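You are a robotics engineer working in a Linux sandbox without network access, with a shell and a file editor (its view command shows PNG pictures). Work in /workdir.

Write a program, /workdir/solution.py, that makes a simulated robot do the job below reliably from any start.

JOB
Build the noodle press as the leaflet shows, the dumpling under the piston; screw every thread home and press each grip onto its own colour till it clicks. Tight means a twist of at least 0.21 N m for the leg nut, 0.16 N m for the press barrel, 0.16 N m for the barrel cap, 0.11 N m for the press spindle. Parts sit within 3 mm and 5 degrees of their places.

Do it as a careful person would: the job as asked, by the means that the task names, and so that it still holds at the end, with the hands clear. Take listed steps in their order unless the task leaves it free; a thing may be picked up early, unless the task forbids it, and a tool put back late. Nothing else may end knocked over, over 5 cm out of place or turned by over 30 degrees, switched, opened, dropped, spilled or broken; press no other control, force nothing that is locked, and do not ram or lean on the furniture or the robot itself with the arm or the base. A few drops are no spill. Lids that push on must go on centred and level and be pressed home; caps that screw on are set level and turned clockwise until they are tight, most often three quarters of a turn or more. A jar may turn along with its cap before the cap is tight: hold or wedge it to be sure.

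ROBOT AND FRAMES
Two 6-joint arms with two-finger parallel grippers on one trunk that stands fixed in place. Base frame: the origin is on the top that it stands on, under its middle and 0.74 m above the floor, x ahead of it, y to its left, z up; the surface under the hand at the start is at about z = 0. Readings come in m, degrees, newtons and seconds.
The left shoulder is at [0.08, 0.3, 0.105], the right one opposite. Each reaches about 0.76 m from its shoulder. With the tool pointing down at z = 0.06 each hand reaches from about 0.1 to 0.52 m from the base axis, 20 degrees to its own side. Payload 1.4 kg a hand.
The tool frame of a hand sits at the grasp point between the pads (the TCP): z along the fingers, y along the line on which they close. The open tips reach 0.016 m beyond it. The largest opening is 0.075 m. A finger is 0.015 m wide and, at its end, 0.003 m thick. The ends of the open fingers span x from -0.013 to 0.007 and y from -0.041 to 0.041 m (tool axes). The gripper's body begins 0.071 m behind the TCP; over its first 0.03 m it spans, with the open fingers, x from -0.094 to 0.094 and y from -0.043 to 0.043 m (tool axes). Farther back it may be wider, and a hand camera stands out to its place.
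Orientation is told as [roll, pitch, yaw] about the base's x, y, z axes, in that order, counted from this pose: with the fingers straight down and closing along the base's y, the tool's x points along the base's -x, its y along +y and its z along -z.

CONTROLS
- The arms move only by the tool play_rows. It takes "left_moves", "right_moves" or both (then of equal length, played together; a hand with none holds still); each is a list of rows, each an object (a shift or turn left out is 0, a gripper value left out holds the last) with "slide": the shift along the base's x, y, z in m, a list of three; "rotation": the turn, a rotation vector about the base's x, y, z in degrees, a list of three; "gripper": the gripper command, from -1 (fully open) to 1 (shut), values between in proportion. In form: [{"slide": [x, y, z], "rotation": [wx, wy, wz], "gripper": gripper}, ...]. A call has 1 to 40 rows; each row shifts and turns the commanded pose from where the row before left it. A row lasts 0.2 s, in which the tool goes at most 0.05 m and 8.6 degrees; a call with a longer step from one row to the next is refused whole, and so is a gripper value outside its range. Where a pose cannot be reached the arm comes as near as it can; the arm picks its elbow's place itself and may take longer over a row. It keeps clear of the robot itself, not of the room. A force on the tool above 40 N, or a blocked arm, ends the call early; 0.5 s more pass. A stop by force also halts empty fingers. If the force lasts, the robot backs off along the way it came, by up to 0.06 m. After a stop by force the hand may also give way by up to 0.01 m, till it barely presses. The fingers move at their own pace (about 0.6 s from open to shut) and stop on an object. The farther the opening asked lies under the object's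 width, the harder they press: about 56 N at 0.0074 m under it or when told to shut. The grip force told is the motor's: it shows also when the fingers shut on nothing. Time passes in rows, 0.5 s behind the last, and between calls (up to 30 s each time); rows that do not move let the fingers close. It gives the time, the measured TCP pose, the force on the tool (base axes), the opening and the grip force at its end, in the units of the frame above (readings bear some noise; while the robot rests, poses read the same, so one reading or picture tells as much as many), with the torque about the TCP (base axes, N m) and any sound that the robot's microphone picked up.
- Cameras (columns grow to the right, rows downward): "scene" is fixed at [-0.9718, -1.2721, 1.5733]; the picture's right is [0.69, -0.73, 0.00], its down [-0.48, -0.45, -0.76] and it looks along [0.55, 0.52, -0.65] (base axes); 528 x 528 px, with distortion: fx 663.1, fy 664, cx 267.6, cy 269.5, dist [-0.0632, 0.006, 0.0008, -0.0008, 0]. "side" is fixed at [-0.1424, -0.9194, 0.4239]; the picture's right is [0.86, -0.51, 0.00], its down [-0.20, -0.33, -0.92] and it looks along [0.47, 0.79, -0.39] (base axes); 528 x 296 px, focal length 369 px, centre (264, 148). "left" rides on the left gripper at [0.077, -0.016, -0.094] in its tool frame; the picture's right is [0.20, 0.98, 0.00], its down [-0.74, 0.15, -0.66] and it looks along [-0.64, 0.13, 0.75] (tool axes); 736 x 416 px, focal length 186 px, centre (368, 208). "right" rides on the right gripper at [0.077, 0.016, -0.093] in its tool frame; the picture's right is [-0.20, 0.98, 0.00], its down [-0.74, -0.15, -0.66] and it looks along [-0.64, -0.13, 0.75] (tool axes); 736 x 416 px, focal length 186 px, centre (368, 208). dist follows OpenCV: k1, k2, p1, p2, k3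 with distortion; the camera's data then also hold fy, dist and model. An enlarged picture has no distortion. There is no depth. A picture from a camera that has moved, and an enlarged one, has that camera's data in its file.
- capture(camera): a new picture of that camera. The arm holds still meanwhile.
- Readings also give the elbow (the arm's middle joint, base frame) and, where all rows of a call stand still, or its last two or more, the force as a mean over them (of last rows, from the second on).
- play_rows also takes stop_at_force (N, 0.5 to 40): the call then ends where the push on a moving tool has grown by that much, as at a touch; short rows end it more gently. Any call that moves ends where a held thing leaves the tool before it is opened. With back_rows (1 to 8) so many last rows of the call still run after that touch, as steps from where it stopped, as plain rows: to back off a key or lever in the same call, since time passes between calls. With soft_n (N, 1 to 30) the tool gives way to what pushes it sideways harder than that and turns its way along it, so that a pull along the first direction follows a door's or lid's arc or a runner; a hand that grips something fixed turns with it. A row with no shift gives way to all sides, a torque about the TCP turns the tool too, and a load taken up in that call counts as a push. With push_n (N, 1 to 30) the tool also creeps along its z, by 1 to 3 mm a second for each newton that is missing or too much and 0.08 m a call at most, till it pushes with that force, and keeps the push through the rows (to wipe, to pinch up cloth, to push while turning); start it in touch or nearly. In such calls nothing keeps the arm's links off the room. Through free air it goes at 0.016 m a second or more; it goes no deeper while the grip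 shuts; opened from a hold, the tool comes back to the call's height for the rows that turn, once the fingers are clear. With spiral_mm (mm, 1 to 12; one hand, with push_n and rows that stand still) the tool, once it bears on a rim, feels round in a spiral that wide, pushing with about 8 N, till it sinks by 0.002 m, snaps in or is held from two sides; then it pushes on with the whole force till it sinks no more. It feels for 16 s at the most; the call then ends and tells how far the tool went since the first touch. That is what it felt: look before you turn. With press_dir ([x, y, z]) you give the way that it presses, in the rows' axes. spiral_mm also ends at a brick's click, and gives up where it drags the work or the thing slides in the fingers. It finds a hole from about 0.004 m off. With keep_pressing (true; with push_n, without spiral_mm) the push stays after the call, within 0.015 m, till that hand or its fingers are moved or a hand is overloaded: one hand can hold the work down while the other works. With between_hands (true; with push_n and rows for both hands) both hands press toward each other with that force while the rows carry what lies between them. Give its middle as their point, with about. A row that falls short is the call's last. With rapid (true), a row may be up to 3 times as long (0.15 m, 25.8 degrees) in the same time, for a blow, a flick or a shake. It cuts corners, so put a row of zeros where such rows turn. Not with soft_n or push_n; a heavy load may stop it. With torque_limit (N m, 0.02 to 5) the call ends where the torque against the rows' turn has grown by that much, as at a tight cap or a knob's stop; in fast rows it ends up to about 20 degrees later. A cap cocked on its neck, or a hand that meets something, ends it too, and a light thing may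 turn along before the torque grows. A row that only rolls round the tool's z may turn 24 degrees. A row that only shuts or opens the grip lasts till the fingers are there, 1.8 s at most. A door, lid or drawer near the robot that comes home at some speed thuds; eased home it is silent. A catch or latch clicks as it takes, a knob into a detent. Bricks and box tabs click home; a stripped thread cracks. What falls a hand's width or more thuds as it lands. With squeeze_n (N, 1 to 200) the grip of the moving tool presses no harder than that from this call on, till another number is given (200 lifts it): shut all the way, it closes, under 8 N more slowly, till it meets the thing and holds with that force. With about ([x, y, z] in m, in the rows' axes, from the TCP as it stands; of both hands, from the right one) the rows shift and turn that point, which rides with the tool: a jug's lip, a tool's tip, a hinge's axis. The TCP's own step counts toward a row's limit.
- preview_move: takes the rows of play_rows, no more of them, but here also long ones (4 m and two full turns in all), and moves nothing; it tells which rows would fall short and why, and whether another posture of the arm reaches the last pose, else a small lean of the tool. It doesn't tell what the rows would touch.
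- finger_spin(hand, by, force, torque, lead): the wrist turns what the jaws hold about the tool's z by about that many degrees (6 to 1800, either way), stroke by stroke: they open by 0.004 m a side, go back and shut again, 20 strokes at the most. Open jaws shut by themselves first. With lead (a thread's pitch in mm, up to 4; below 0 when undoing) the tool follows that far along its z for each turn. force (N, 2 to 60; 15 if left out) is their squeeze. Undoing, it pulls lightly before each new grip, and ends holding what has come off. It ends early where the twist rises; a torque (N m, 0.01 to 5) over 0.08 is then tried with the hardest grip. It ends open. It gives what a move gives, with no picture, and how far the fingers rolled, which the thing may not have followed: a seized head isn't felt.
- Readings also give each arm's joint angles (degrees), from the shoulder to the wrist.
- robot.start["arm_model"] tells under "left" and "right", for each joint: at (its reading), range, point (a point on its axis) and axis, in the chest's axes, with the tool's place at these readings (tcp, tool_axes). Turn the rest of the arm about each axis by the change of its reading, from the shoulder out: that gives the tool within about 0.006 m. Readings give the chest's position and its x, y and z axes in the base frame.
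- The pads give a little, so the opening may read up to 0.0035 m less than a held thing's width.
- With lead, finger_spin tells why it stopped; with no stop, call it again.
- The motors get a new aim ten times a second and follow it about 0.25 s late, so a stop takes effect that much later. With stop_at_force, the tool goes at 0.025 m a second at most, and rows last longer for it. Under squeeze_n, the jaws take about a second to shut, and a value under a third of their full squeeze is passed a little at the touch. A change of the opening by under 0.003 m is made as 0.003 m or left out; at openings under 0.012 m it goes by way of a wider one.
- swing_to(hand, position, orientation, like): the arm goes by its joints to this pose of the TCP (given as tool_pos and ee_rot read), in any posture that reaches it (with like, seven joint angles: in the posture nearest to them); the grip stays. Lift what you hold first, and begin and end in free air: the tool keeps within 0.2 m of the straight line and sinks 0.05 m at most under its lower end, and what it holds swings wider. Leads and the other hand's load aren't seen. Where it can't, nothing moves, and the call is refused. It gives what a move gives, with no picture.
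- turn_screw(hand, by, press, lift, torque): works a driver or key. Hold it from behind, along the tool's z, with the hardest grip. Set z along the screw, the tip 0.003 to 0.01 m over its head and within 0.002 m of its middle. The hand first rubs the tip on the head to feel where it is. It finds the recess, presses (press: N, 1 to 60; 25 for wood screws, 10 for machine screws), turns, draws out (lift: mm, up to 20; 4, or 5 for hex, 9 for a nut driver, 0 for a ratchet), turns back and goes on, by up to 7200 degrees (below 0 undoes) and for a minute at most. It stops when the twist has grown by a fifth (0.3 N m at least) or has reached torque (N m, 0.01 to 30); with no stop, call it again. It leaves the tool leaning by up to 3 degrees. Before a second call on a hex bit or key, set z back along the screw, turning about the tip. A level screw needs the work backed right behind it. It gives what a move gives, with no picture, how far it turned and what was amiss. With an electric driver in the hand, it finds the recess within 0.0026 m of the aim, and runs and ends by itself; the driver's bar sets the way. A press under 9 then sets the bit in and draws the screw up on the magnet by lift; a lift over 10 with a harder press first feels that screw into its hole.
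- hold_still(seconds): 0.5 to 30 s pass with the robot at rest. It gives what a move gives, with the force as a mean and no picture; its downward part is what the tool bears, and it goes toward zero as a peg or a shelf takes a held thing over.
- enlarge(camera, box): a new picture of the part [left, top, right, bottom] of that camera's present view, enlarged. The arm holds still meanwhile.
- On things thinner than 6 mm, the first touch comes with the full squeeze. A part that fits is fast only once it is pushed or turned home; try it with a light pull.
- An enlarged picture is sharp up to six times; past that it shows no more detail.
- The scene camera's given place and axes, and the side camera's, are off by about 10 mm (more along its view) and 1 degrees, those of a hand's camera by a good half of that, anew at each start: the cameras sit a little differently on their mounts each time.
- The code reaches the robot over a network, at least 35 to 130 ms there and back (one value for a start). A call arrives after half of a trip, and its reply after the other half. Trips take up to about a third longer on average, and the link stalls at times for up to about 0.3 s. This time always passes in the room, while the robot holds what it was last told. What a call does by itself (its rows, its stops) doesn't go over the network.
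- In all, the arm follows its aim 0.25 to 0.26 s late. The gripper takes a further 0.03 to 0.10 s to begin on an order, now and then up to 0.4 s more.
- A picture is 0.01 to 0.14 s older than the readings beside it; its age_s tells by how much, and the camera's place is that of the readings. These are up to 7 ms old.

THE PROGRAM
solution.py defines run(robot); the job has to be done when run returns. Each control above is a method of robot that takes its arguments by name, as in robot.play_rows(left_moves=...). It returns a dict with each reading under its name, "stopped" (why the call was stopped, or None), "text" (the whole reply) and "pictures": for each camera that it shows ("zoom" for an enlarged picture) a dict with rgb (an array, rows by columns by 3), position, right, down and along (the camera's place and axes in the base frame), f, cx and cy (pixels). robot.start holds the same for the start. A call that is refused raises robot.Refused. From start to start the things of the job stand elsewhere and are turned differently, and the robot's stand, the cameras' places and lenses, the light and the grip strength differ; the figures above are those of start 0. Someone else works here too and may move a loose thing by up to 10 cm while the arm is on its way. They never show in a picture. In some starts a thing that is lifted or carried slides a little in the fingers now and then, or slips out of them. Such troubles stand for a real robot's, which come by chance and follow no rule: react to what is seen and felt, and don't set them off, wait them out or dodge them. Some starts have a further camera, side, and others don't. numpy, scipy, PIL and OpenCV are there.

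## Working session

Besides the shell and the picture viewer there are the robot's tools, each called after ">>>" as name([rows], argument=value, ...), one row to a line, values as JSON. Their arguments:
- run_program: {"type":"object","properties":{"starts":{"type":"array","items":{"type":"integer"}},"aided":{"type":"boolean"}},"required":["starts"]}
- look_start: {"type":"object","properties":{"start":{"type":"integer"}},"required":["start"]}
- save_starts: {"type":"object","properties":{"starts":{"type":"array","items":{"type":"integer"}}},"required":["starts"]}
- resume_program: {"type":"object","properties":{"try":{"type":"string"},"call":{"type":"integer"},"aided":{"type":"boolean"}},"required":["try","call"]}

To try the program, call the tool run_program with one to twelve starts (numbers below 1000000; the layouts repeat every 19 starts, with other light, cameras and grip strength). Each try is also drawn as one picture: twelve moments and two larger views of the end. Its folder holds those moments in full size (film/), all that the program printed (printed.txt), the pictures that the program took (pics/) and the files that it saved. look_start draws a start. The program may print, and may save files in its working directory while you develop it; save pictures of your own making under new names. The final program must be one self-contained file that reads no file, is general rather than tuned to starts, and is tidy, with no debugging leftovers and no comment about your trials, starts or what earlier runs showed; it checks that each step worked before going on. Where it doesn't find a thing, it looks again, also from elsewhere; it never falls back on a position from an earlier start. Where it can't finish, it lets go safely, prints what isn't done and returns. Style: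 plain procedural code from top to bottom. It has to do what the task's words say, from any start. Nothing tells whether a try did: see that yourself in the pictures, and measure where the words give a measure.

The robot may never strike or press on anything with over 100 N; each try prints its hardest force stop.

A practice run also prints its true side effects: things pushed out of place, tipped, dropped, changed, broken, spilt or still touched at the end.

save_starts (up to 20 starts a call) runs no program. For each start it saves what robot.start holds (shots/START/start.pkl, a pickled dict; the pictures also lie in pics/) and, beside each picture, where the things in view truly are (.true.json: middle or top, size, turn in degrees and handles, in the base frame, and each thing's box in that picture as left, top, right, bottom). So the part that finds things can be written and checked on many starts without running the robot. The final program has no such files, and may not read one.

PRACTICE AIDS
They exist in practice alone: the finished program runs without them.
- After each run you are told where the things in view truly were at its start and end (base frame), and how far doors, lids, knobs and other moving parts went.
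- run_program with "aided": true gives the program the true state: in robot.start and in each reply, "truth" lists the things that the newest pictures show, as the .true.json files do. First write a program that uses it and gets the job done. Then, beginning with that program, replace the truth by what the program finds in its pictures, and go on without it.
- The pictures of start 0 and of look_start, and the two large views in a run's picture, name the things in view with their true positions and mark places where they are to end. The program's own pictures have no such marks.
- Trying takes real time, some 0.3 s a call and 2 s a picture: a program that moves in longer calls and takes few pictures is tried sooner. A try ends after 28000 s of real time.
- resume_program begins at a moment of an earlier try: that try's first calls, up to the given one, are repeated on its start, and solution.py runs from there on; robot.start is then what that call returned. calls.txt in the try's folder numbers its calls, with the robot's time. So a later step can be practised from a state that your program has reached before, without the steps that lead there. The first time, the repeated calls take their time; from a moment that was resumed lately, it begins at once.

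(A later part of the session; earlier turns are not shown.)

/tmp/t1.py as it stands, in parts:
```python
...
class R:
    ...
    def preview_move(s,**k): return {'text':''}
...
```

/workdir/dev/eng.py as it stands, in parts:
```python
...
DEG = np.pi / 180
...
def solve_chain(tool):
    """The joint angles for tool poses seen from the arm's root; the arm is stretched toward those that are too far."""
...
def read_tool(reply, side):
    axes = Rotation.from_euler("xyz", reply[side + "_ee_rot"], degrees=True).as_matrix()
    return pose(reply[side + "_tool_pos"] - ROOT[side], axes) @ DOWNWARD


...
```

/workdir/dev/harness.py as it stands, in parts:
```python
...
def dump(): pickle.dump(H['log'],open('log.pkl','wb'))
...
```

```bash
cd /workdir && cp solution.py dev/sol_108.py && rm -rf dev/src_bak_108 && cp -r src dev/src_bak_108; cat dev/ps.py; head -150 runs/108_start211/calls.txt | cut -c1-150 | awk 'NR%1==0' | head -60; ls runs/108_start211/pics | grep png | wc -l
```

```text
# sheet of the pictures of a real run: ps.py RUNDIR COLS first last step
import sys,glob,cv2,numpy as np,os
d='/workdir/runs/'+sys.argv[1]; cols=int(sys.argv[2]); a,b,st=map(int,sys.argv[3:6])
fs=sorted(glob.glob(d+'/pics/*.png'),key=lambda f:int(os.path.basename(f).split('_')[0]))
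fs=[f for f in fs if a<=int(os.path.basename(f).split('_')[0])<=b][::st]
w=1840//cols; h=w*416//736; T=[]
for f in fs:
    im=cv2.resize(cv2.imread(f),(w,h),interpolation=cv2.INTER_AREA); cv2.putText(im,os.path.basename(f)[:-4],(3,14),0,.5,(0,0,255),1); T.append(im)
T+=[np.zeros_like(T[0])]*(-len(T)%cols)
cv2.imwrite('/workdir/pics/a.png',np.vstack([np.hstack(T[i:i+cols]) for i in range(0,len(T),cols)])); print(len(fs))
1 1.6 s play_rows
2 3.1 s play_rows
3 5.7 s play_rows
4 7.8 s play_rows
5 7.9 s capture
6 11.6 s play_rows
7 15.5 s play_rows
8 15.6 s capture
9 16.1 s enlarge
10 18.3 s preview_move
11 19.7 s play_rows
12 19.9 s capture
13 20.2 s enlarge
14 21.2 s preview_move
15 22.4 s play_rows
16 22.6 s capture
17 22.8 s enlarge
18 23.3 s preview_move
19 24.8 s play_rows
20 24.9 s capture
21 25.1 s enlarge
22 25.6 s preview_move
23 28.0 s play_rows
24 28.1 s capture
25 28.4 s enlarge
26 29.0 s preview_move
27 31.4 s play_rows
28 31.5 s capture
29 31.8 s enlarge
30 32.6 s preview_move
31 35.9 s play_rows
32 39.5 s play_rows
33 39.6 s capture
34 39.9 s enlarge
35 40.4 s preview_move
36 43.5 s play_rows
37 43.6 s capture
38 43.8 s enlarge
39 44.3 s preview_move
40 49.0 s play_rows
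41 49.1 s capture
42 49.3 s enlarge
43 52.5 s play_rows
44 56.6 s play_rows
45 56.7 s capture
46 57.0 s enlarge
47 59.6 s play_rows
48 59.7 s capture
49 60.0 s enlarge
50 62.8 s play_rows
51 62.9 s capture
52 63.2 s enlarge
53 63.7 s preview_move
54 65.3 s play_rows
55 65.5 s capture
56 65.7 s enlarge
57 66.3 s preview_move
58 70.6 s play_rows
59 70.7 s capture
60 71.0 s enlarge
433
```

View /workdir/runs/108_start211/film.png

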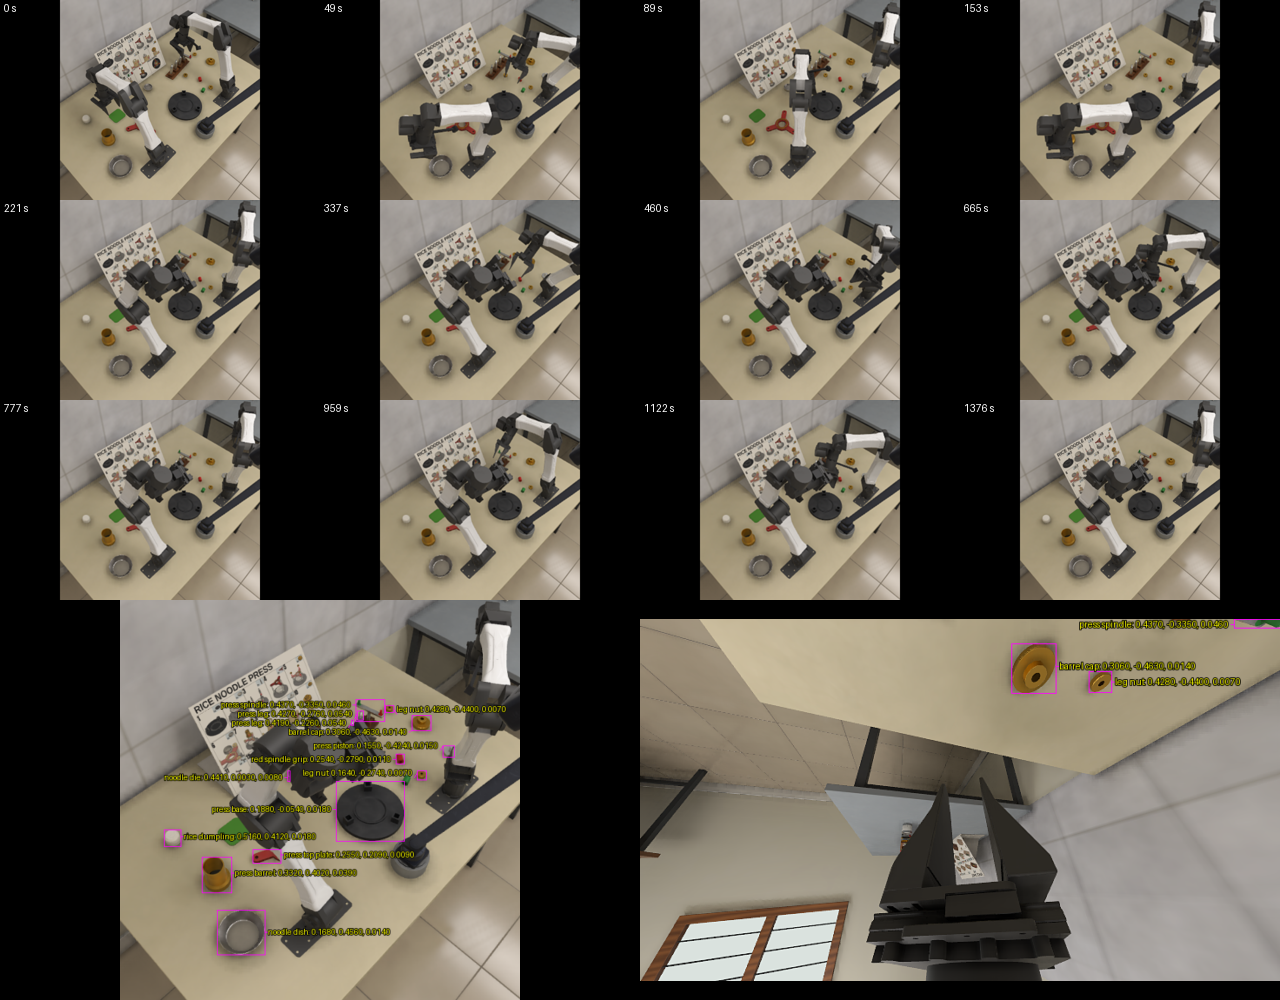

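```bash
cd /workdir && cat src/p6_finding.py
```

```text
# ---------------------------------------------------------------- looking and finding

LOOSE_PARTS = ("rack", "plate", "dish", "barrel", "cap", "die", "piston", "dumpling",
               "nut 1", "nut 2", "nut 3", "red grip", "green grip")
TIPS = {  # by how many degrees a part is tipped as it usually rests on the table, and as it may after a fall
    "dish": (0, 180), "leg": (90, 0), "plate": (0, 180), "nut": (0, 90, 180), "die": (0, 90, 180), "barrel": (0, 98, 180),
    "dumpling": (0, 90), "piston": (0, 90, 129), "cap": (0, 180), "spindle": (90, -90),
    "red grip": (90, 0, 180), "green grip": (90, 0, 180)}
FIRST_LOOKS = ((38, 0.24, 0.21, 14, 0), (0, 0.24, 0.21, 14, 0), (60, 0.19, 0.17, 6, 15), (20, 0.33, 0.2, 16, 50))
WIDE = {"f": 186, "centre": np.array([367.5, 207.5]), "size": np.array([736, 416])}
BOTH_WAYS = np.vstack([np.eye(3), -np.eye(3)])
LEAFLET_PLACES = np.stack(np.meshgrid(np.arange(0.42, 0.66, 0.008), np.arange(-0.5, 0.5, 0.008), 0), axis=-1).reshape(-1, 3)


def photograph(side):
    shot = order("capture", camera=side)["pictures"][side]
    if "table" not in arms[side]:
        arms[side]["table"] = table_colour(side, shot)
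    return prepare(side, shot)


def close_up(side, points, margin=1.25):
    """An enlarged picture that holds these world points; None where they are out of view."""
    seen = apply(inverse(where(side + " camera")), points)
    pixels = np.clip(pixels_of(WIDE, seen[seen[:, 2] > 0.02]), -40, WIDE["size"] + 40)
    if not inside(WIDE, pixels).any():
        return None
    low, high = pixels.min(axis=0), pixels.max(axis=0)
    half = WIDE["size"] / 2 * np.clip(margin * ((high - low) / WIDE["size"]).max(), 1 / 6, 0.9)
    centre = np.clip((low + high) / 2, half, WIDE["size"] - half)
    box = [int(value) for value in np.r_[centre - half, centre + half]]
    return prepare(side, order("enlarge", camera=side, box=box)["pictures"]["zoom"])


def corners_of(name):
    return apply(where(name), parts[name]["corners"])


def ground_under(side, f, centre, pixels, height=0.0):
    """Where the rays through these pixels meet a level plane; far away for those that don't."""
    camera = where(side + " camera")
    rays = np.concatenate([(pixels - centre) / f, np.ones(pixels.shape[:-1] + (1,))], axis=-1) @ camera[:3, :3].T
    return camera[:3, 3] + rays * (camera[2, 3] - height) / np.maximum(-rays[..., 2:], 0.05)


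def in_work_area(points):
    return (points[..., 0] > -0.1) & (points[..., 0] < 0.8) & (np.abs(points[..., 1]) < 0.88)


def coarse_pixels(rgb):
    rows, columns = np.mgrid[2:rgb.shape[0]:4, 2:rgb.shape[1]:4]
    return np.dstack([columns, rows])


def table_colour(side, shot):
    pixels = coarse_pixels(shot["rgb"]).reshape(-1, 2)
    ground = ground_under(side, shot["f"], np.array([shot["cx"], shot["cy"]]), pixels)
    colours = hues(shot["rgb"])[pixels[:, 1], pixels[:, 0]]
    colours = colours[(ground[:, 0] > 0.1) & (ground[:, 0] < 0.45) & (np.abs(ground[:, 1]) < 0.45)]
    return np.median(colours[colours[:, 2] > np.percentile(colours[:, 2], 90) - 0.6], axis=0)


def open_view(picture, skip=()):
    """The pixels that show neither the robot nor a known part."""
    side, pixels = picture["side"], coarse_pixels(picture["rgb"])
    ground = ground_under(side, picture["f"], picture["centre"], pixels.reshape(-1, 2), -0.002)
    eye = where(side + " camera")[:3, 3]
    covered = hidden_by_robot(eye, ground) | hidden_by_parts(eye, ground, skip)
    covered = cv2.resize(covered.reshape(pixels.shape[:2]).astype(np.uint8), picture["size"], interpolation=cv2.INTER_NEAREST)
    return cv2.dilate(covered, np.ones((5, 5))) == 0


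def silhouette(model, frame, picture):
    mask = np.zeros(picture["size"][::-1], np.uint8)
    seen = inverse(where(picture["side"] + " camera")) @ frame
    for hull in model["hulls"]:
        pixels = np.clip(pixels_of(picture, apply(seen, hull)), -4000, 4000)
        cv2.fillConvexPoly(mask, cv2.convexHull((pixels * 4).astype(np.int32)), 1, shift=2)
    return mask


def on_table(name, turned_so):
    """The pose in which a part that is turned so touches the table, with its middle over the origin."""
    model = shape_of(name)
    frame = turned_so @ pose(-model["middle"])
    return raised(-apply(frame, model["corners"])[:, 2].min()) @ frame


def resting_poses(name, fallen):
    """The ways in which a part can lie on the table, each with the angle by which it is tipped."""
    repeats, poses = shape_of(name)["repeats"], []
    for tip in TIPS.get(kind_of(name), (0,))[:None if fallen else 1]:
        period = 360 if tip % 180 else 360 / repeats if repeats else 1
        poses += [(tip, spin(2, yaw * DEG) @ on_table(name, spin(0, tip * DEG))) for yaw in np.arange(0, period, 15)]
    return poses


def match_blob(name, picture, blob, view, fallen):
    """For each way that the part can rest: how well its outline can cover a blob of pixels, and at which pose."""
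    model, side = shape_of(name), picture["side"]
    moments = cv2.moments(blob, True)
    middle = np.array([moments["m10"], moments["m01"]]) / moments["m00"]
    best = {}
    for tip, frame in resting_poses(name, fallen):
        height = apply(frame, model["middle"])[2]
        ground = ground_under(side, picture["f"], picture["centre"], middle, height)
        frame, overlap = pose(ground - height * UP) @ frame, 0.0
        for _ in range(3):
            drawn = silhouette(model, frame, picture) & view
            own = cv2.moments(drawn, True)
            if not 0.4 < own["m00"] / moments["m00"] < 3:
                break
            shared = cv2.countNonZero(drawn & blob)
            overlap = shared / (own["m00"] + moments["m00"] - shared)
            if overlap > best.get(tip, [0])[0]:
                best[tip] = overlap, frame, tip
            own_middle = np.array([own["m10"], own["m01"]]) / own["m00"]
            frame = pose(ground - ground_under(side, picture["f"], picture["centre"], own_middle, height)) @ frame
    return list(best.values())


def blobs_of(picture, colour, view):
    mask = picture["masks"]["warm" if colour == "red" else colour].astype(np.uint8) & view
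    mask = cv2.morphologyEx(cv2.morphologyEx(mask, cv2.MORPH_CLOSE, np.ones((3, 3))), cv2.MORPH_OPEN, np.ones((3, 3)))
    for contour in cv2.findContours(mask, cv2.RETR_EXTERNAL, cv2.CHAIN_APPROX_SIMPLE)[0]:
        ground = ground_under(picture["side"], picture["f"], picture["centre"], contour[:, 0].mean(axis=0), 0.015)
        near = length(ground - where(picture["side"] + " camera")[:3, 3]) < 0.6
        if cv2.contourArea(contour) > 25 and near and in_work_area(ground) and ("leaflet" in parts or ground[0] < 0.44):
            blob = cv2.drawContours(np.zeros_like(mask), [contour], 0, 1, -1) & view
            if picture["masks"][colour][blob > 0].mean() > 0.4:
                yield blob


def shows_colour(name, frame, picture):
    """Whether a fair share of what the part would cover at this pose has its colour."""
    masks = picture["masks"]
    pale = masks["white"] & ~masks["dark"] if name == "dumpling" else ~(masks["warm"] | masks["green"])
    covered = (masks | {"pale": pale})[parts[name]["colour"]][silhouette(parts[name], frame, picture) > 0]
    return covered.sum() > (0.4 if name == "dumpling" else 0.2) * len(covered)


def try_part(name, frame, picture, unevenness=0):
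    """Fits a part that is not yet known, starting at a guessed pose, and leaves the belief as it was."""
    before = belief["cover"].copy()
    add_part(name, frame, FIXED)
    sideways = 3 + 40 * parts[name]["radius"] + deviations_of(name, picture["side"] + " camera")[:3].max() / MM
    uneven = np.maximum(unevenness, (1.5, 5) if name == "dumpling" else (0.05, 0.05))
    loosen(name, spread(sideways, *uneven, 7))
    result = best_fit(name, picture, 2)
    fitted, eye = frame @ nudge(result["change"]) if result else frame, where(picture["side"] + " camera")[:3, 3]
    hidden = name != "base" and hidden_by_parts(eye, apply(fitted, [parts[name]["middle"]]), [name])[0]
    if hidden or not shows_colour(name, fitted, picture):
        result = None
    result = result and result | {"name": name, "frame": frame, "loosened": belief["cover"]}
    del parts[name]
    belief["cover"] = before
    return result


def adopt(results):
    """Takes in the best of the tried parts if it matches well enough."""
    best = max(filter(None, results), key=lambda result: result["match"], default=None)
    if not best or best["match"] < 0.55 or best["extent"] < 250:
        return False
    add_part(best["name"], best["frame"], FIXED)
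    belief["cover"] = best["loosened"]
    absorb(*best["update"])
    return True


def spot_parts(picture, wanted, fallen=False):
    """Looks for these parts by colour and outline, and takes in those that a close-up bears out."""
    side = picture["side"]
    for colour in ("dark", "brown", "red", "brass", "green", "pale"):
        missing = [name for name in wanted if name not in parts and shape_of(name)["colour"] == colour]
        view = open_view(picture).astype(np.uint8) if missing else None
        for blob in blobs_of(picture, colour, view) if missing else ():
            names = {kind_of(name): name for name in missing[::-1] if name not in parts}.values()
            guesses = [(name, *rest) for name in names
                       for rest in match_blob(name, picture, blob, view, fallen) if rest[0] > 0.45]
            if not guesses:
                continue
            name, _, frame, _ = max(guesses, key=lambda guess: guess[1])
            zoomed = close_up(side, apply(frame, shape_of(name)["corners"]), 1.5) or picture
            results = []
            for name, _, frame, tip in guesses:
                middle = pose(apply(frame, shape_of(name)["middle"]))
                for yaw in (0, np.pi) if tip % 180 or name == "rack" else (0,):
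                    results.append(try_part(name, middle @ spin(2, yaw) @ inverse(middle) @ frame, zoomed, 6 * fallen))
            adopt(results)


def vote_for_leaflet(picture):
    """The leaflet stands where a sheet of its size is full of lines and has bare surroundings."""
    across, up = np.meshgrid(np.linspace(-0.235, 0.235, 17), np.linspace(-0.07, 1.07, 11))
    on_sheet = ((np.abs(across) < 0.21) & (up > 0) & (up < 1)).ravel()
    sheet = np.dstack([np.where(up > 0, 0.157, 0.3) * up, across, 0.266 * np.maximum(up, 0)]).reshape(-1, 3)
    seen = apply(inverse(where(picture["side"] + " camera")), LEAFLET_PLACES[:, None] + sheet)
    pixels = pixels_of(picture, seen)
    spots = spots_of(picture, pixels)
    busy = picture["distances"].min(axis=0)[spots] < 0.011 * picture["f"] / seen[..., 2]
    shown = inside(picture, pixels) & open_view(picture)[spots]
    rig["votes"] = rig.get("votes", 0) + (shown * np.where(on_sheet, busy - 0.5, 0.4 - 1.2 * busy)).sum(axis=1)


def place_leaflet():
    if "leaflet" not in parts and np.max(rig.get("votes", 0)) > 100:
        add_part("leaflet", pose(LEAFLET_PLACES[np.argmax(rig["votes"])]), spread(6, 1, 0.5, 1))


def fill_rack(picture):
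    """Finds the legs and the spindle in the rack, whichever way round the rack and the spindle's bar stand."""
    if "rack" not in parts or "spindle" in parts or rig.get("rack filled"):
        return
    zoomed = close_up(picture["side"], np.vstack([corners_of("rack"), corners_of("rack") + 0.08 * UP]), 1.1) or picture
    rack = belief["value"]["rack"]
    guesses = [(way, way @ pose([0, RACK_SLOTS[3] * MM, 6 * MM]) @ bar)
               for way in rack @ spin(2, np.array([0, np.pi])) for bar in spin(2, np.array([0, np.pi]))]
    scores = [pin_colours(zoomed, spindle) for _, spindle in guesses]
    if max(scores) > 1.0:
        way, spindle = guesses[np.argmax(scores)]
        believe("rack", way, spread(2, 0.05, 0.05, 1))
        add_part("spindle", inverse(way) @ spindle, spread(1, 0.2, 1, 2), "rack")
        for number, y in enumerate(RACK_SLOTS[:3], 1):
            add_part(f"leg {number}", pose([0, y * MM, 6 * MM]), spread(1, 0.2, 0.3, 2), "rack")
        rig["rack filled"] = True
        track_all(zoomed, ["rack"])


def pin_colours(picture, spindle):
    """From 0 to 2: how much red and green shows where a spindle at this pose has its red and its green pin."""
    total = 0.0
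    for colour, x in PIN_X.items():
        seen = apply(inverse(where(picture["side"] + " camera")) @ spindle, np.array([(x, 0, z) for z in range(62, 78)]) * MM)
        pixels = pixels_of(picture, seen)
        off = cv2.distanceTransform((~picture["masks"][colour]).astype(np.uint8), cv2.DIST_L2, 3)[spots_of(picture, pixels)]
        total += np.mean(inside(picture, pixels) & (off < 4 * MM * picture["f"] / seen[:, 2]))
    return total


def note_mat(picture):
    """Keeps the green places on the table in mind, so as to set nothing down on the mat."""
    pixels = coarse_pixels(picture["rgb"])[picture["masks"]["green"][2::4, 2::4] & open_view(picture)[2::4, 2::4]]
    ground = ground_under(picture["side"], picture["f"], picture["centre"], pixels)
    near = length(ground - where(picture["side"] + " camera")[:3, 3]) < 0.55
    rig["mat"] = np.unique(np.vstack([rig["mat"], ground[near].round(2)]), axis=0)


def look_round(side, wanted, fallen=False):
    """One wide picture: corrects the belief and looks for what is missing."""
    picture = photograph(side)
    for name, match in track_all(picture).items():
        if match is not None and belief["parent"][name] is None and name not in ("base", "rack", "leaflet"):
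            rig["misses"][name] = rig["misses"].get(name, 0) + 1 if match < 0.3 else 0
            if rig["misses"][name] > 1:
                rig["misses"][name] = 0
                lose(name)
    if "leaflet" not in parts:
        vote_for_leaflet(picture)
        place_leaflet()
    spot_parts(picture, wanted, fallen)
    fill_rack(picture)
    note_mat(picture)
    return picture


def posture(side, swing, reach, height, tilt, roll):
    """Joint readings for a tool swung inward, reaching out, tilted outward and rolled inward by so much."""
    inward = -DEG if side == "left" else DEG
    tool = pose(ROOT[side] * [1, 1, 0]) @ spin(2, swing * inward) @ pose([reach, 0, height])
    return joints_for(side, tool @ spin(1, -tilt * DEG) @ spin(2, roll * inward) @ DOWNWARD)


def nearest_arm(point):
    return "left" if point[1] > 0 else "right"


def park(side):
    """Swings an arm out of the other's way."""
    home = posture(side, -60, 0.22, 0.24, 22, 0)
    return length(arms[side]["joints"] - home) < 6 * DEG or travel(side, home)


def viewpoints(side, target, distances, elevations=(35, 85)):
    """Joint readings, with room around the arm, at which its camera sees the target clear of its fingers."""
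    def some(low, high):
        return chance.uniform(low, high, 5000)

    eyes = pose(target) @ spin(2, some(-np.pi, np.pi)) @ spin(1, (90 - some(*elevations)) * DEG) @ raised(some(*distances))
    cameras = eyes @ DOWNWARD @ spin(2, some(-np.pi, np.pi)) @ spin(0, -some(14, 28) * DEG) @ spin(1, some(-20, 20) * DEG)
    joints = joints_for(side, cameras @ inverse(belief["value"][side + " camera"]))
    joints = joints[joint_room(joints) > 4 * DEG][:300]
    return joints[room_at(side, joints) > TRAVEL_ROOM + 0.007]


def glimpse_base(side):
    """Takes the base for the dark blob that fits it best, as a rough first guess."""
    picture = photograph(side)
    view = open_view(picture).astype(np.uint8)
    guesses = [rest[:2] for blob in blobs_of(picture, "dark", view) if blob.sum() > 1500
               for rest in match_blob("base", picture, blob, view, False)]
    overlap, frame = max(guesses, key=lambda guess: guess[0], default=(0, None))
    return frame if overlap > 0.6 else None


def find_base():
    """Looks about from high up until it has the base in a close view, and tells which arm saw it."""
    for view in FIRST_LOOKS:
        for side in SIDES:
            park(OTHER[side])
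            rough = glimpse_base(side) if travel(side, posture(side, *view)) else None
            if rough is None:
                continue
            side = nearest_arm(rough[:3, 3])
            park(OTHER[side])
            choices = viewpoints(side, rough[:3, 3], (0.24, 0.32), (50, 85))
            if not len(choices) or not travel(side, choices[np.argmin(length(choices[:, 4:]))]):
                continue
            rough = glimpse_base(side)
            if rough is not None:
                picture = close_up(side, apply(rough, SHAPES["base"]["corners"]), 1.3)
                if adopt([try_part("base", rough @ spin(2, yaw * DEG), picture) for yaw in range(-54, 60, 12)]):
                    return side
    raise Trouble("the base was not found")


def calibrate(side):
    """Learns an arm's errors by looking at the base from postures that differ as much as they can."""
    park(OTHER[side])
    choices = np.vstack([viewpoints(side, middle_of("base"), (0.2, 0.42), (30, 85)) for _ in range(2)])
    choices = choices[(np.abs(choices[:, 4]) < 45 * DEG) & (np.abs(choices[:, 5]) < 95 * DEG)]
    seen = []
    for number in range(8):
        if not len(choices):
            break
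        if number:
            apart = length(choices[:, None] - np.array(seen)).min(axis=1)
            index = np.argmin(np.abs(apart - 0.3 * number))
        else:
            index = np.argmin(length(choices - arms[side]["joints"]) if "table" in arms[side] else length(choices[:, 4:]))
        seen.append(choices[index])
        if travel(side, choices[index]):
            wide = photograph(side)
            zoomed = close_up(side, corners_of("base"), 1.2) or wide
            for picture in (wide, zoomed):
                if number == 0:
                    doubt_arm(side)
                    doubt("base", spread(40, 0, 0, 4) * (not arms[OTHER[side]].get("calibrated")))
                track("base", picture)
            vote_for_leaflet(wide)
    arms[side]["calibrated"] = True


def well_seen(side, joints, cells):
    """Which places on the table the camera sees near, steeply and clear of the fingers at these joint readings."""
    cameras = true_chain(side, joints)[..., 6, :, :] @ belief["value"][side + " camera"]
    seen = apply(inverse(cameras), cells)
    pixels = pixels_of(WIDE, seen)
    clear = inside(WIDE, pixels, 25) & (pixels[..., 1] < 165 + 0.5 * np.maximum(np.abs(pixels[..., 0] - 368) - 110, 0))
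    return clear * np.clip((cameras[..., 2:3, 3] / length(seen) - 0.45) / 0.25, 0, 1)


def explore(wanted, centre, reach, views, fallen=False):
    """Looks over the table, first within that reach of the centre, till all the wanted parts are found."""
    cells = np.stack(np.meshgrid(np.arange(-0.04, 0.7, 0.04), np.arange(-0.8, 0.82, 0.04), 0), axis=-1).reshape(-1, 3)
    worth = 1 / (1 + (length(cells - centre) / reach) ** 6)
    if "leaflet" in parts:
        worth *= distance_to(parts["leaflet"], apply(inverse(where("leaflet")), cells + 0.01 * UP)) > 0
    side = nearest_arm(centre)
    for _ in range(views):
        if all(name in parts for name in wanted):
            return True
        crowd = (length(cells[:, None] - cells) < 0.12) @ worth * chance.uniform(0.7, 1, len(cells))
        target = cells[np.argmax(crowd * worth * np.where((cells[:, 1] > 0) == (side == "left"), 2, 1))]
        if abs(target[1]) > 0.06 or chance.random() < 0.3:
            side = nearest_arm(target)
        park(OTHER[side])
        choices = viewpoints(side, target, (0.2, 0.4), (40 if target[0] < 0.6 else 30, 88))
        if len(choices):
            gains = well_seen(side, choices, cells) @ worth / (1 + 0.3 * length(choices - arms[side]["joints"]))
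            if travel(side, choices[np.argmax(gains)]):
                look_round(side, [name for name in wanted if fallen or name in LOOSE_PARTS], fallen)
                eye = where(side + " camera")[:3, 3]
                worth *= 1 - 0.8 * well_seen(side, arms[side]["joints"], cells) * ~hidden_by_parts(eye, cells)
        worth[length(cells - target) < 0.06] *= 0.5
    return all(name in parts for name in wanted)


def ledges(centre):
    """The places round the centre, on and close beside the known things, where a fallen part may have come to lie."""
    steps = np.arange(-0.16, 0.16, 0.004)
    points = np.stack(np.meshgrid(steps, steps, np.arange(0, 0.12, 0.002)), axis=-1) + centre * [1, 1, 0]
    room = np.full(points.shape[:3], 9.0)
    for name, model in parts.items():
        near = length(points - middle_of(name)) < model["radius"] + 0.03
        room[near] = np.minimum(room[near], distance_to(model, apply(inverse(where(name)), points[near])))
    solid_here = room < 1.3 * MM
    solid_here[..., 0] = room[..., :8].min(axis=-1) < 0.03
    covered = np.any([solid_here[..., above:above - 9] for above in range(1, 9)], axis=0)
    return points[:, :, :-9][solid_here[..., :-9] & ~covered]


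def strange_edges(picture):
    """The picture without the edges that the robot and the known parts account for."""
    known = (~open_view(picture, parts)).astype(np.uint8)
    for name in [name for name in parts if parts[name]["edges"]]:
        samples, seen = visible_edges(name, picture)[0], inverse(where(picture["side"] + " camera")) @ where(name)
        ends = [pixels_of(picture, apply(seen, samples[:, :3] + share * samples[:, 3:])) for share in (-0.5, 0.5)]
        cv2.polylines(known, list(np.stack(ends, axis=1).round().astype(np.int32)), False, 1, 5)
    return picture | {"distances": edge_maps(picture["edges"] & (known == 0), picture["angle"])}


def edges_met(picture, frame, samples, shifts, off_colour, near):
    """What length of a part's edge samples lies near edges of the picture, for each shift of its pose, and their whole length."""
    camera, samples = where(picture["side"] + " camera"), samples[::1 + len(samples) // 80]
    _, normals, spacing, scale, _ = project_edges(picture, inverse(camera) @ pose(shifts.mean(axis=0)) @ frame, samples)
    pixels = pixels_of(picture, apply(inverse(camera), apply(frame, samples[:, :3]) + shifts[:, None]))
    return 1 / (1 + (edge_distances(picture, pixels, normals, off_colour) / scale / near) ** 2) @ spacing, spacing.sum()


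def likely_rests(name, picture, spots):
    """The poses at these spots in which the part would account for most of the picture's strange edges."""
    model, camera, strange = shape_of(name), where(picture["side"] + " camera"), strange_edges(picture)
    off_colour, guesses = colour_distances(picture, name), []
    for _, rest in resting_poses(name, True):
        seen = inverse(camera) @ pose(spots.mean(axis=0)) @ rest
        samples = outline(model, inverse(seen)[:3, 3])[0]
        samples = samples[~behind_part(model, inverse(seen)[:3, 3], samples[:, :3])]
        met, whole = edges_met(strange, rest, samples, spots, off_colour, 1.2 * MM + 0.02 * model["radius"])
        guesses.append((met.max() / whole, pose(spots[met.argmax()]) @ rest))
    return sorted(guesses, key=lambda guess: -guess[0])[:4]


def likely_stand(picture):
    """The base's pose, round the believed one, at which the press as far as it is built accounts for most of its edges."""
    steps, start, guesses = np.arange(-0.11, 0.11, 0.0035), belief["value"]["base"], []
    shifts = np.stack(np.meshgrid(steps, steps, 0), axis=-1).reshape(-1, 3)
    off_colours = {name: colour_distances(picture, name) for name in ("base", *rig["done"])}
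    for yaw in np.arange(-55, 60, 5) * DEG:
        belief["value"]["base"] = start @ spin(2, yaw)
        met, whole = zip(*(edges_met(picture, where(name), visible_edges(name, picture)[0], shifts, off_colour, 2.5 * MM)
                           for name, off_colour in off_colours.items()))
        guesses.append((sum(met).max() / (sum(whole) + 1), pose(shifts[sum(met).argmax()]) @ where("base")))
    belief["value"]["base"] = start
    return max(guesses, key=lambda guess: guess[0])[1]


def spot_press(side):
    """Looks for the press at and round its believed place, and tells how well its base matches."""
    picture = close_up(side, corners_of("base"), 1.8)
    here = picture and fit_loosely("base", picture, spread(2, 0, 0, 1.5))
    if not here or here["extent"] < 400:
        return 0.0
    moved = fit_loosely("base", picture, spread(4, 0, 0, 4), [likely_stand(picture) @ inverse(where("base"))] * 3)
    if moved and moved["extent"] > 400 and moved["match"] > max(here["match"] + 0.12, 0.62):
        belief["value"]["base"], belief["cover"] = moved["start"]
        absorb(*moved["update"])
        doubt("base", spread(2, 0, 0, 1.5))
    return inspect(side, "base")[0]


def comb(name, centre, views):
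    """Looks for a fallen part by its edges alone, on and between the known things; tells whether it was found."""
    spots, side = ledges(centre), nearest_arm(centre)
    tiles = np.unique((spots / 0.08).round(), axis=0, return_inverse=True)[1].ravel()
    tiles = [spots[tiles == number] for number in np.unique(tiles)]
    tiles.sort(key=lambda tile: length(tile.mean(axis=0) - centre))
    park(OTHER[side])
    for view in range(views if tiles else 0):
        choices = viewpoints(side, spots.mean(axis=0), (0.18, 0.3), (35, 60) if view % 2 else (60, 88))
        if not len(choices) or not travel(side, choices[np.argmax(well_seen(side, choices, spots[::40]).sum(axis=1))]):
            continue
        look_round(side, [name], True)
        for tile in tiles:
            if name not in parts and well_seen(side, arms[side]["joints"], tile).mean() > 0.2:
                picture = close_up(side, np.vstack([tile + way * shape_of(name)["radius"] for way in BOTH_WAYS]), 1)
                guesses = likely_rests(name, picture, tile)
                adopt([try_part(name, frame, picture, 9) for score, frame in guesses if score > 0.45])
        if name in parts:
            return True
    return False


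def wake(robot):
    """Takes the first readings."""
    rig.update({"robot": robot, "floor": 0.1, "unseen": [], "unrest": 0.0, "done": {}, "mat": np.zeros((0, 3)),
                "misses": {}, "last seen": {}, "last rest": {}, "base astray": False})
    for side in SIDES:
        doubt_arm(side)
    note_reading(robot.start)
    add_part("pole", pose(-ROOT["left"]), FIXED, "left root")
    for number, side in enumerate(SIDES, 1):
        add_part(f"mount {number}", raised(-ROOT[side][2]), FIXED, side + " root")
        start_afresh(side)


def lift_hands():
    """Takes both hands up above everything that stands on the table."""
    for side in SIDES:
        swing = arms[side]["joints"][0] / DEG * (-1 if side == "left" else 1)
        play(side, joint_line(arms[side]["joints"], posture(side, swing, 0.3, 0.2, 15, 0))[1:])


def take_stock():
    """Calibrates both arms and finds every part."""
    first = nearest_arm(middle_of("base")) if "base" in parts else find_base()
    for side in (first, OTHER[first]):
        if not arms[side].get("calibrated"):
            calibrate(side)
    place_leaflet()
    explore(LOOSE_PARTS, middle_of("base") + [0.05, 0, 0], 0.45, 30)
    for _ in range(3):
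        side = fresh_view(nearest_arm(middle_of("rack")), "rack") if "rack" in parts and "spindle" not in parts else None
        if side:
            look_round(side, LOOSE_PARTS)
    if "spindle" not in parts:
        parts.pop("rack", None)
        raise Trouble("the rack with the legs and the spindle was not found")
    span = np.sort([middle_of(name)[1] for name in parts])[[0, -1]]
    rig["table span"] = np.clip(span, *middle_of("base")[1] + np.array([-0.56, 0.56]))
    rig["floor"] = 0.0
```

```bash
cd /workdir && sed -n 60,230p runs/108_start211/calls.txt | awk '{printf "%s:%s:%s ", $1,$2,substr($4,1,4)} END{print ""}'; ls runs/108_start211/pics | grep png | sort -n | head -110 | tr '\n' ' '; python dev/ps.py 108_start211 6 30 101 1; cat dev/full.py
```

```text
60:71.0:enla 61:71.8:prev 62:77.6:play 63:77.7:capt 64:77.9:enla 65:78.4:prev 66:83.3:play 67:83.4:capt 68:83.7:enla 69:84.2:prev 70:89.0:play 71:89.1:capt 72:89.4:enla 73:93.7:play 74:93.9:prev 75:97.1:play 76:97.3:capt 77:97.8:enla 78:98.3:enla 79:98.8:enla 80:99.3:enla 81:99.8:enla 82:100.3:enla 83:100.9:enla 84:101.3:enla 85:101.7:enla 86:102.1:prev 87:103.7:play 88:103.9:capt 89:104.4:enla 90:104.9:enla 91:105.2:enla 92:105.6:enla 93:106.1:prev 94:108.1:play 95:108.2:capt 96:108.7:enla 97:109.2:enla 98:110.2:prev 99:113.0:play 100:113.2:capt 101:113.8:enla 102:114.2:enla 103:114.9:prev 104:116.7:play 105:117.0:capt 106:117.6:enla 107:118.0:enla 108:122.1:play 109:122.2:capt 110:123.0:enla 111:125.1:play 112:125.2:capt 113:125.9:enla 114:130.8:play 115:131.0:capt 116:131.6:enla 117:132.3:prev 118:134.2:play 119:134.3:capt 120:134.9:enla 121:135.2:enla 122:135.6:enla 123:136.2:prev 124:138.4:play 125:138.6:capt 126:139.2:enla 127:139.6:enla 128:140.0:prev 129:143.2:play 130:152.8:prev 131:154.0:play 132:155.2:play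 133:156.7:play 134:163.6:play 135:166.4:play 136:167.4:play 137:168.7:play 138:169.9:play 139:170.1:capt 140:170.5:enla 141:179.5:prev 142:180.7:play 143:182.1:play 144:183.1:play 145:187.2:play 146:189.3:play 147:189.6:prev 148:189.8:prev 149:190.0:prev 150:190.2:prev 151:190.3:prev 152:190.5:prev 153:190.7:prev 154:190.8:prev 155:191.0:prev 156:191.4:prev 157:191.7:prev 158:191.8:prev 159:192.0:prev 160:192.2:prev 161:192.3:prev 162:192.4:prev 163:192.6:prev 164:193.1:prev 165:193.3:prev 166:193.4:prev 167:193.6:prev 168:193.7:prev 169:193.9:prev 170:194.0:prev 171:194.2:prev 172:194.5:prev 173:194.7:prev 174:194.9:prev 175:195.1:prev 176:195.3:prev 177:195.5:prev 178:195.6:prev 179:195.8:prev 180:195.9:prev 181:196.5:prev 182:196.8:prev 183:197.0:prev 184:197.1:prev 185:197.3:prev 186:197.4:prev 187:197.6:prev 188:197.7:prev 189:198.2:prev 190:198.5:prev 191:198.6:prev 192:198.8:prev 193:198.9:prev 194:199.1:prev 195:199.2:prev 196:199.4:prev 197:199.6:prev 198:199.7:prev 199:199.9:prev 200:200.1:prev 201:200.3:prev 202:200.4:prev 203:200.6:prev 204:200.7:prev 205:200.9:prev 206:201.4:prev 207:201.7:prev 208:201.8:prev 209:202.0:prev 210:202.1:prev 211:202.2:prev 212:202.4:prev 213:202.5:prev 214:203.0:prev 215:203.2:prev 216:203.4:prev 217:203.6:prev 218:203.7:prev 219:203.9:prev 220:204.0:prev 221:204.2:prev 222:204.4:prev 223:204.6:prev 224:204.8:prev 225:205.0:prev 226:205.1:prev 227:205.3:prev 228:205.4:prev 229:205.6:prev 230:205.8:prev 
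000_left.png 000_right.png 000_scene.png 000_side.png 006_left.png 010_right.png 011_zoom.png 015_right.png 016_zoom.png 019_right.png 020_zoom.png 024_right.png 025_zoom.png 028_right.png 029_zoom.png 033_right.png 034_zoom.png 039_right.png 040_zoom.png 044_right.png 045_zoom.png 049_right.png 050_zoom.png 054_left.png 055_zoom.png 057_left.png 058_zoom.png 061_left.png 062_zoom.png 065_left.png 066_zoom.png 070_left.png 071_zoom.png 075_left.png 076_zoom.png 080_left.png 081_zoom.png 085_left.png 086_zoom.png 091_right.png 092_zoom.png 093_zoom.png 094_zoom.png 095_zoom.png 096_zoom.png 097_zoom.png 098_zoom.png 099_zoom.png 100_zoom.png 104_right.png 105_zoom.png 106_zoom.png 107_zoom.png 108_zoom.png 111_right.png 112_zoom.png 113_zoom.png 117_right.png 118_zoom.png 119_zoom.png 123_right.png 124_zoom.png 125_zoom.png 127_right.png 128_zoom.png 131_right.png 132_zoom.png 135_right.png 136_zoom.png 139_right.png 140_zoom.png 141_zoom.png 142_zoom.png 146_right.png 147_zoom.png 148_zoom.png 162_left.png 163_zoom.png 403_right.png 431_right.png 432_zoom.png 434_zoom.png 435_zoom.png 463_right.png 464_zoom.png 465_zoom.png 494_right.png 495_zoom.png 496_zoom.png 524_right.png 525_zoom.png 578_right.png 579_zoom.png 608_right.png 609_zoom.png 637_right.png 638_zoom.png 639_zoom.png 640_zoom.png 669_zoom.png 670_zoom.png 671_zoom.png 672_zoom.png 701_zoom.png 702_zoom.png 729_right.png 757_right.png 758_zoom.png 787_right.png 788_zoom.png 34
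import sys; sys.path.insert(0,'/workdir/dev')
from traced import *
import contextlib
def run(robot):
    eng.ATTEMPTS=6
    with open('trace.txt','w',buffering=1) as f, contextlib.redirect_stdout(f):
        guard(whole)(robot)
    L=open('trace.txt').read().split('\n')
    keep=[l[:130] for l in L if l and not l.startswith((' ','==','[')) or 'FAILED' in l or 'SLID' in l]
    print('\n'.join(keep[-25:]))
```

View /workdir/pics/a.png

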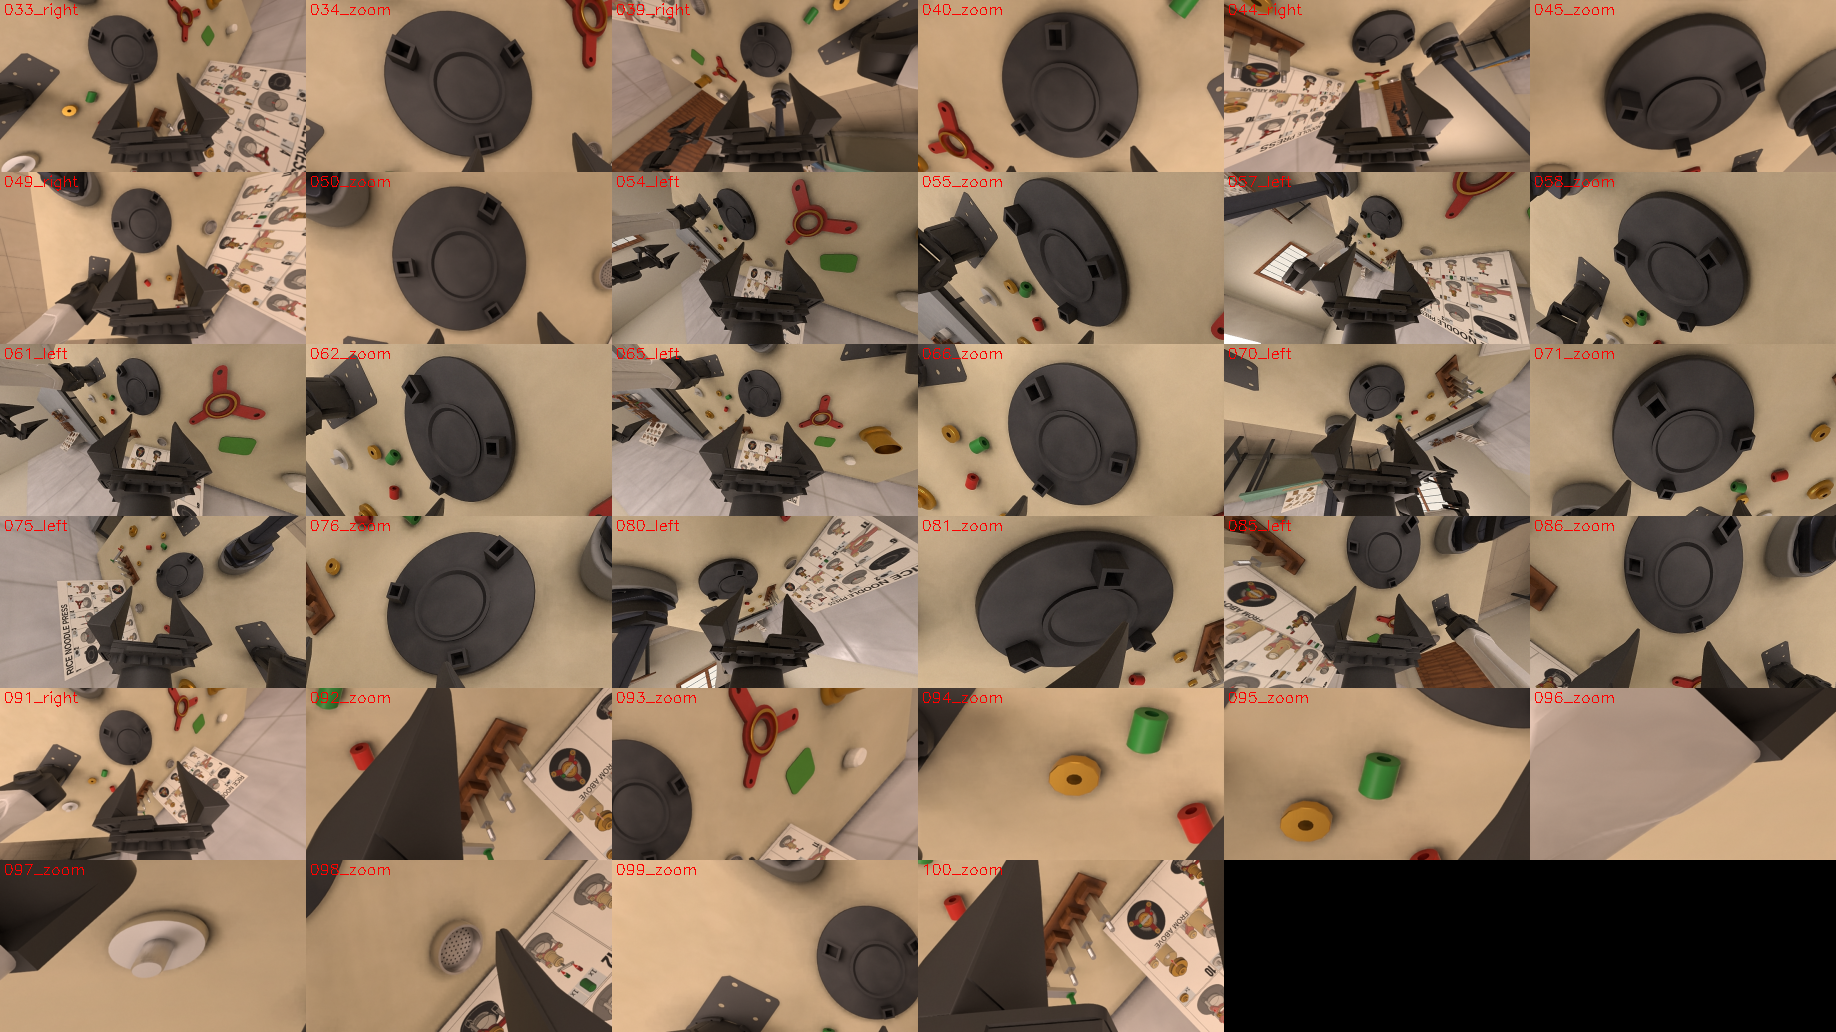

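```bash
cd /workdir && python dev/ps.py 108_start211 6 104 525 1; cat runs/108_start211/pics/162_left.json; ls runs/108_start211 | head; tail -3 runs/108_start211/calls.txt
```

```text
42
{"position": [-0.037, 0.1231, 0.2876], "right": [-0.0454, -0.9167, 0.397], "down": [-0.8175, 0.2625, 0.5127], "along": [-0.5743, -0.3012, -0.7613], "f": 186.0, "cx": 368.0, "cy": 208.0, "age_s": 0.028}calls.txt
film
film.png
pics
printed.txt
solution.py
4030 1375.6 s preview_move
4031 1375.8 s preview_move
4032 1376.0 s preview_move
```

View /workdir/pics/a.png

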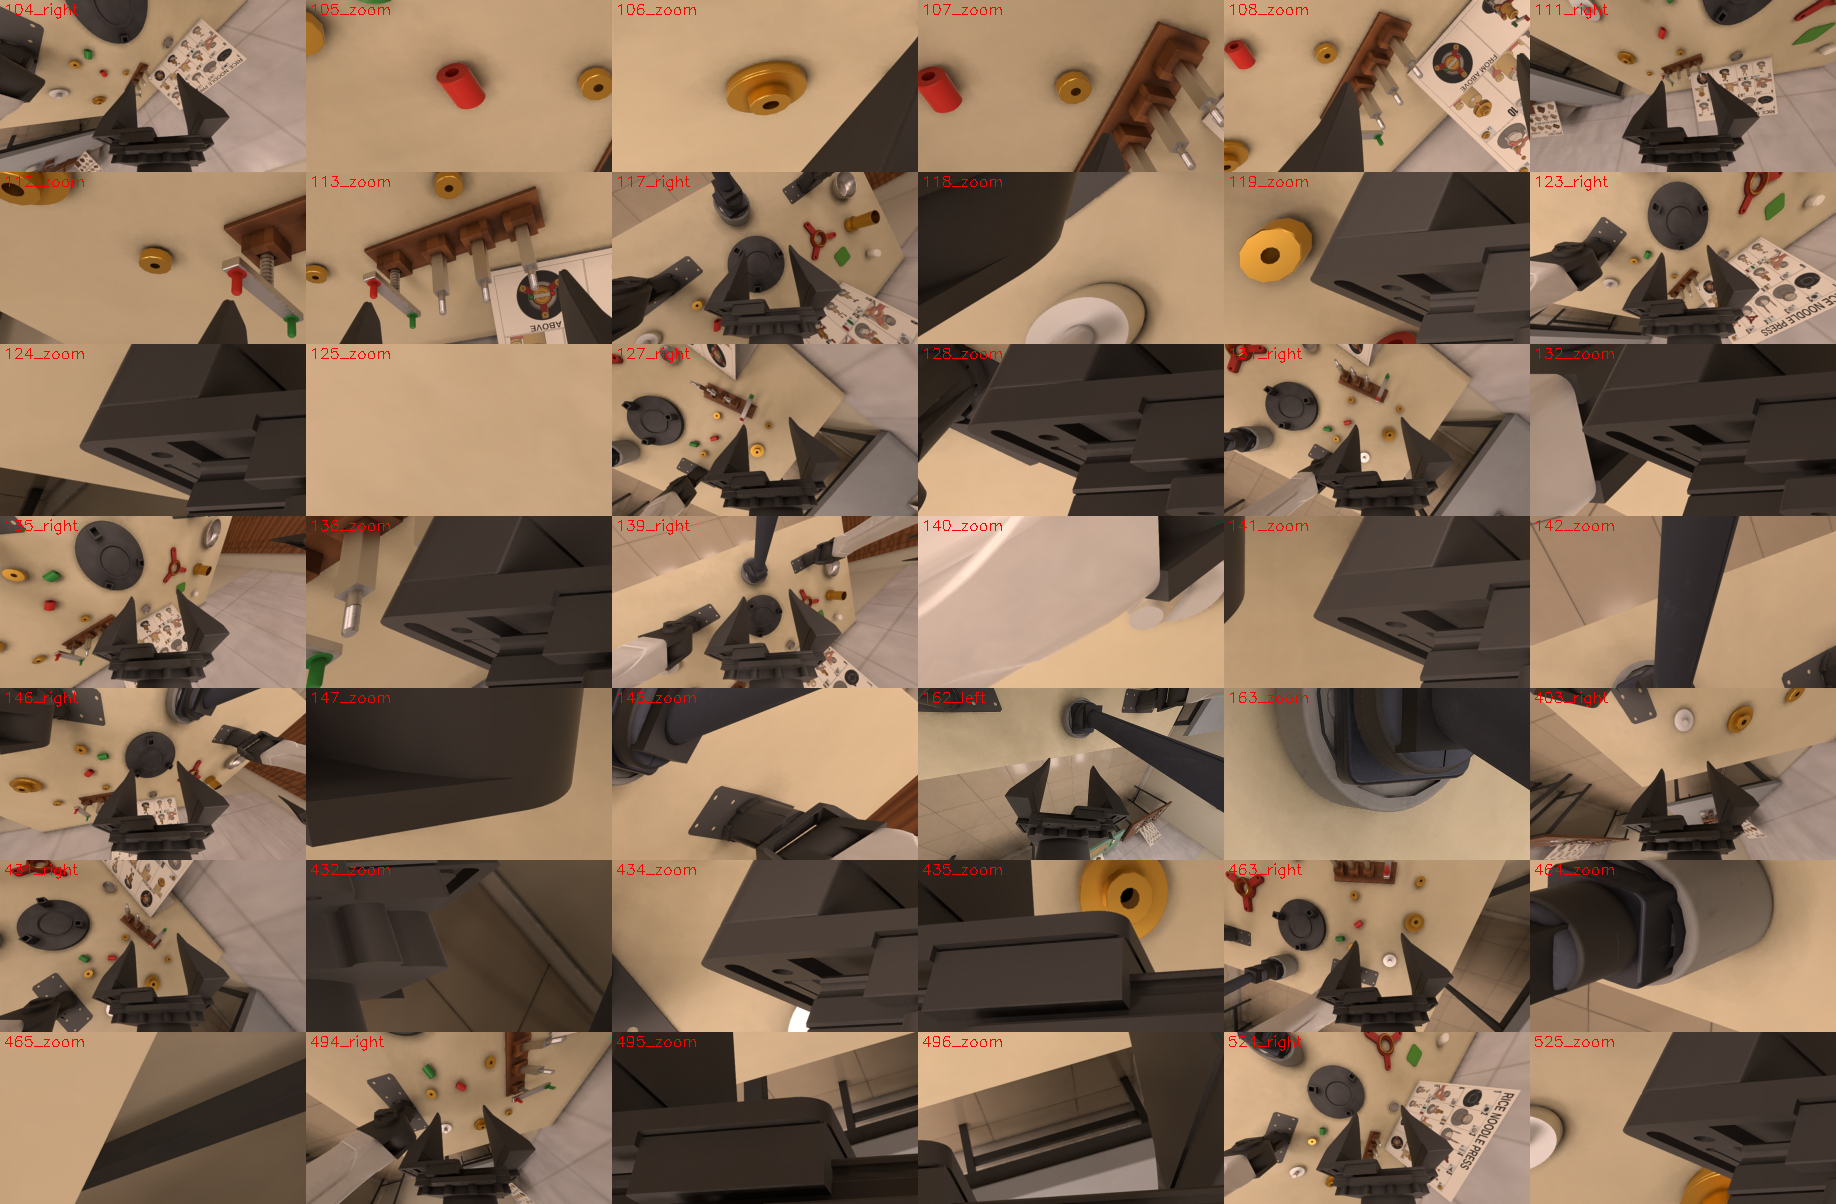

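```bash
cd /workdir && cat > solution.py <<'E'
import sys; sys.path.insert(0,'/workdir/dev')
from harness import *
def run(robot):
    r=robot.start
    print(r['text'][:1500])
    pickle.dump({k:v for k,v in r.items() if k!='pictures'},open('r.pkl','wb'))
    print(solve_chain(read_tool(r,'left'))/DEG)
    for s in ([0,0,.01],[0,0,-.01],[.01,0,0],[-.01,0,0],[0,.01,0],[0,-.01,0]):
        print(s,robot.preview_move(left_moves=[{'slide':s}]*3)['text'][:300])
E
ls runs/108_start211/film
```

```text
00_0s.png
01_49s.png
02_89s.png
03_153s.png
04_221s.png
05_337s.png
06_460s.png
07_665s.png
08_777s.png
09_959s.png
10_1122s.png
11_1376s.png
```

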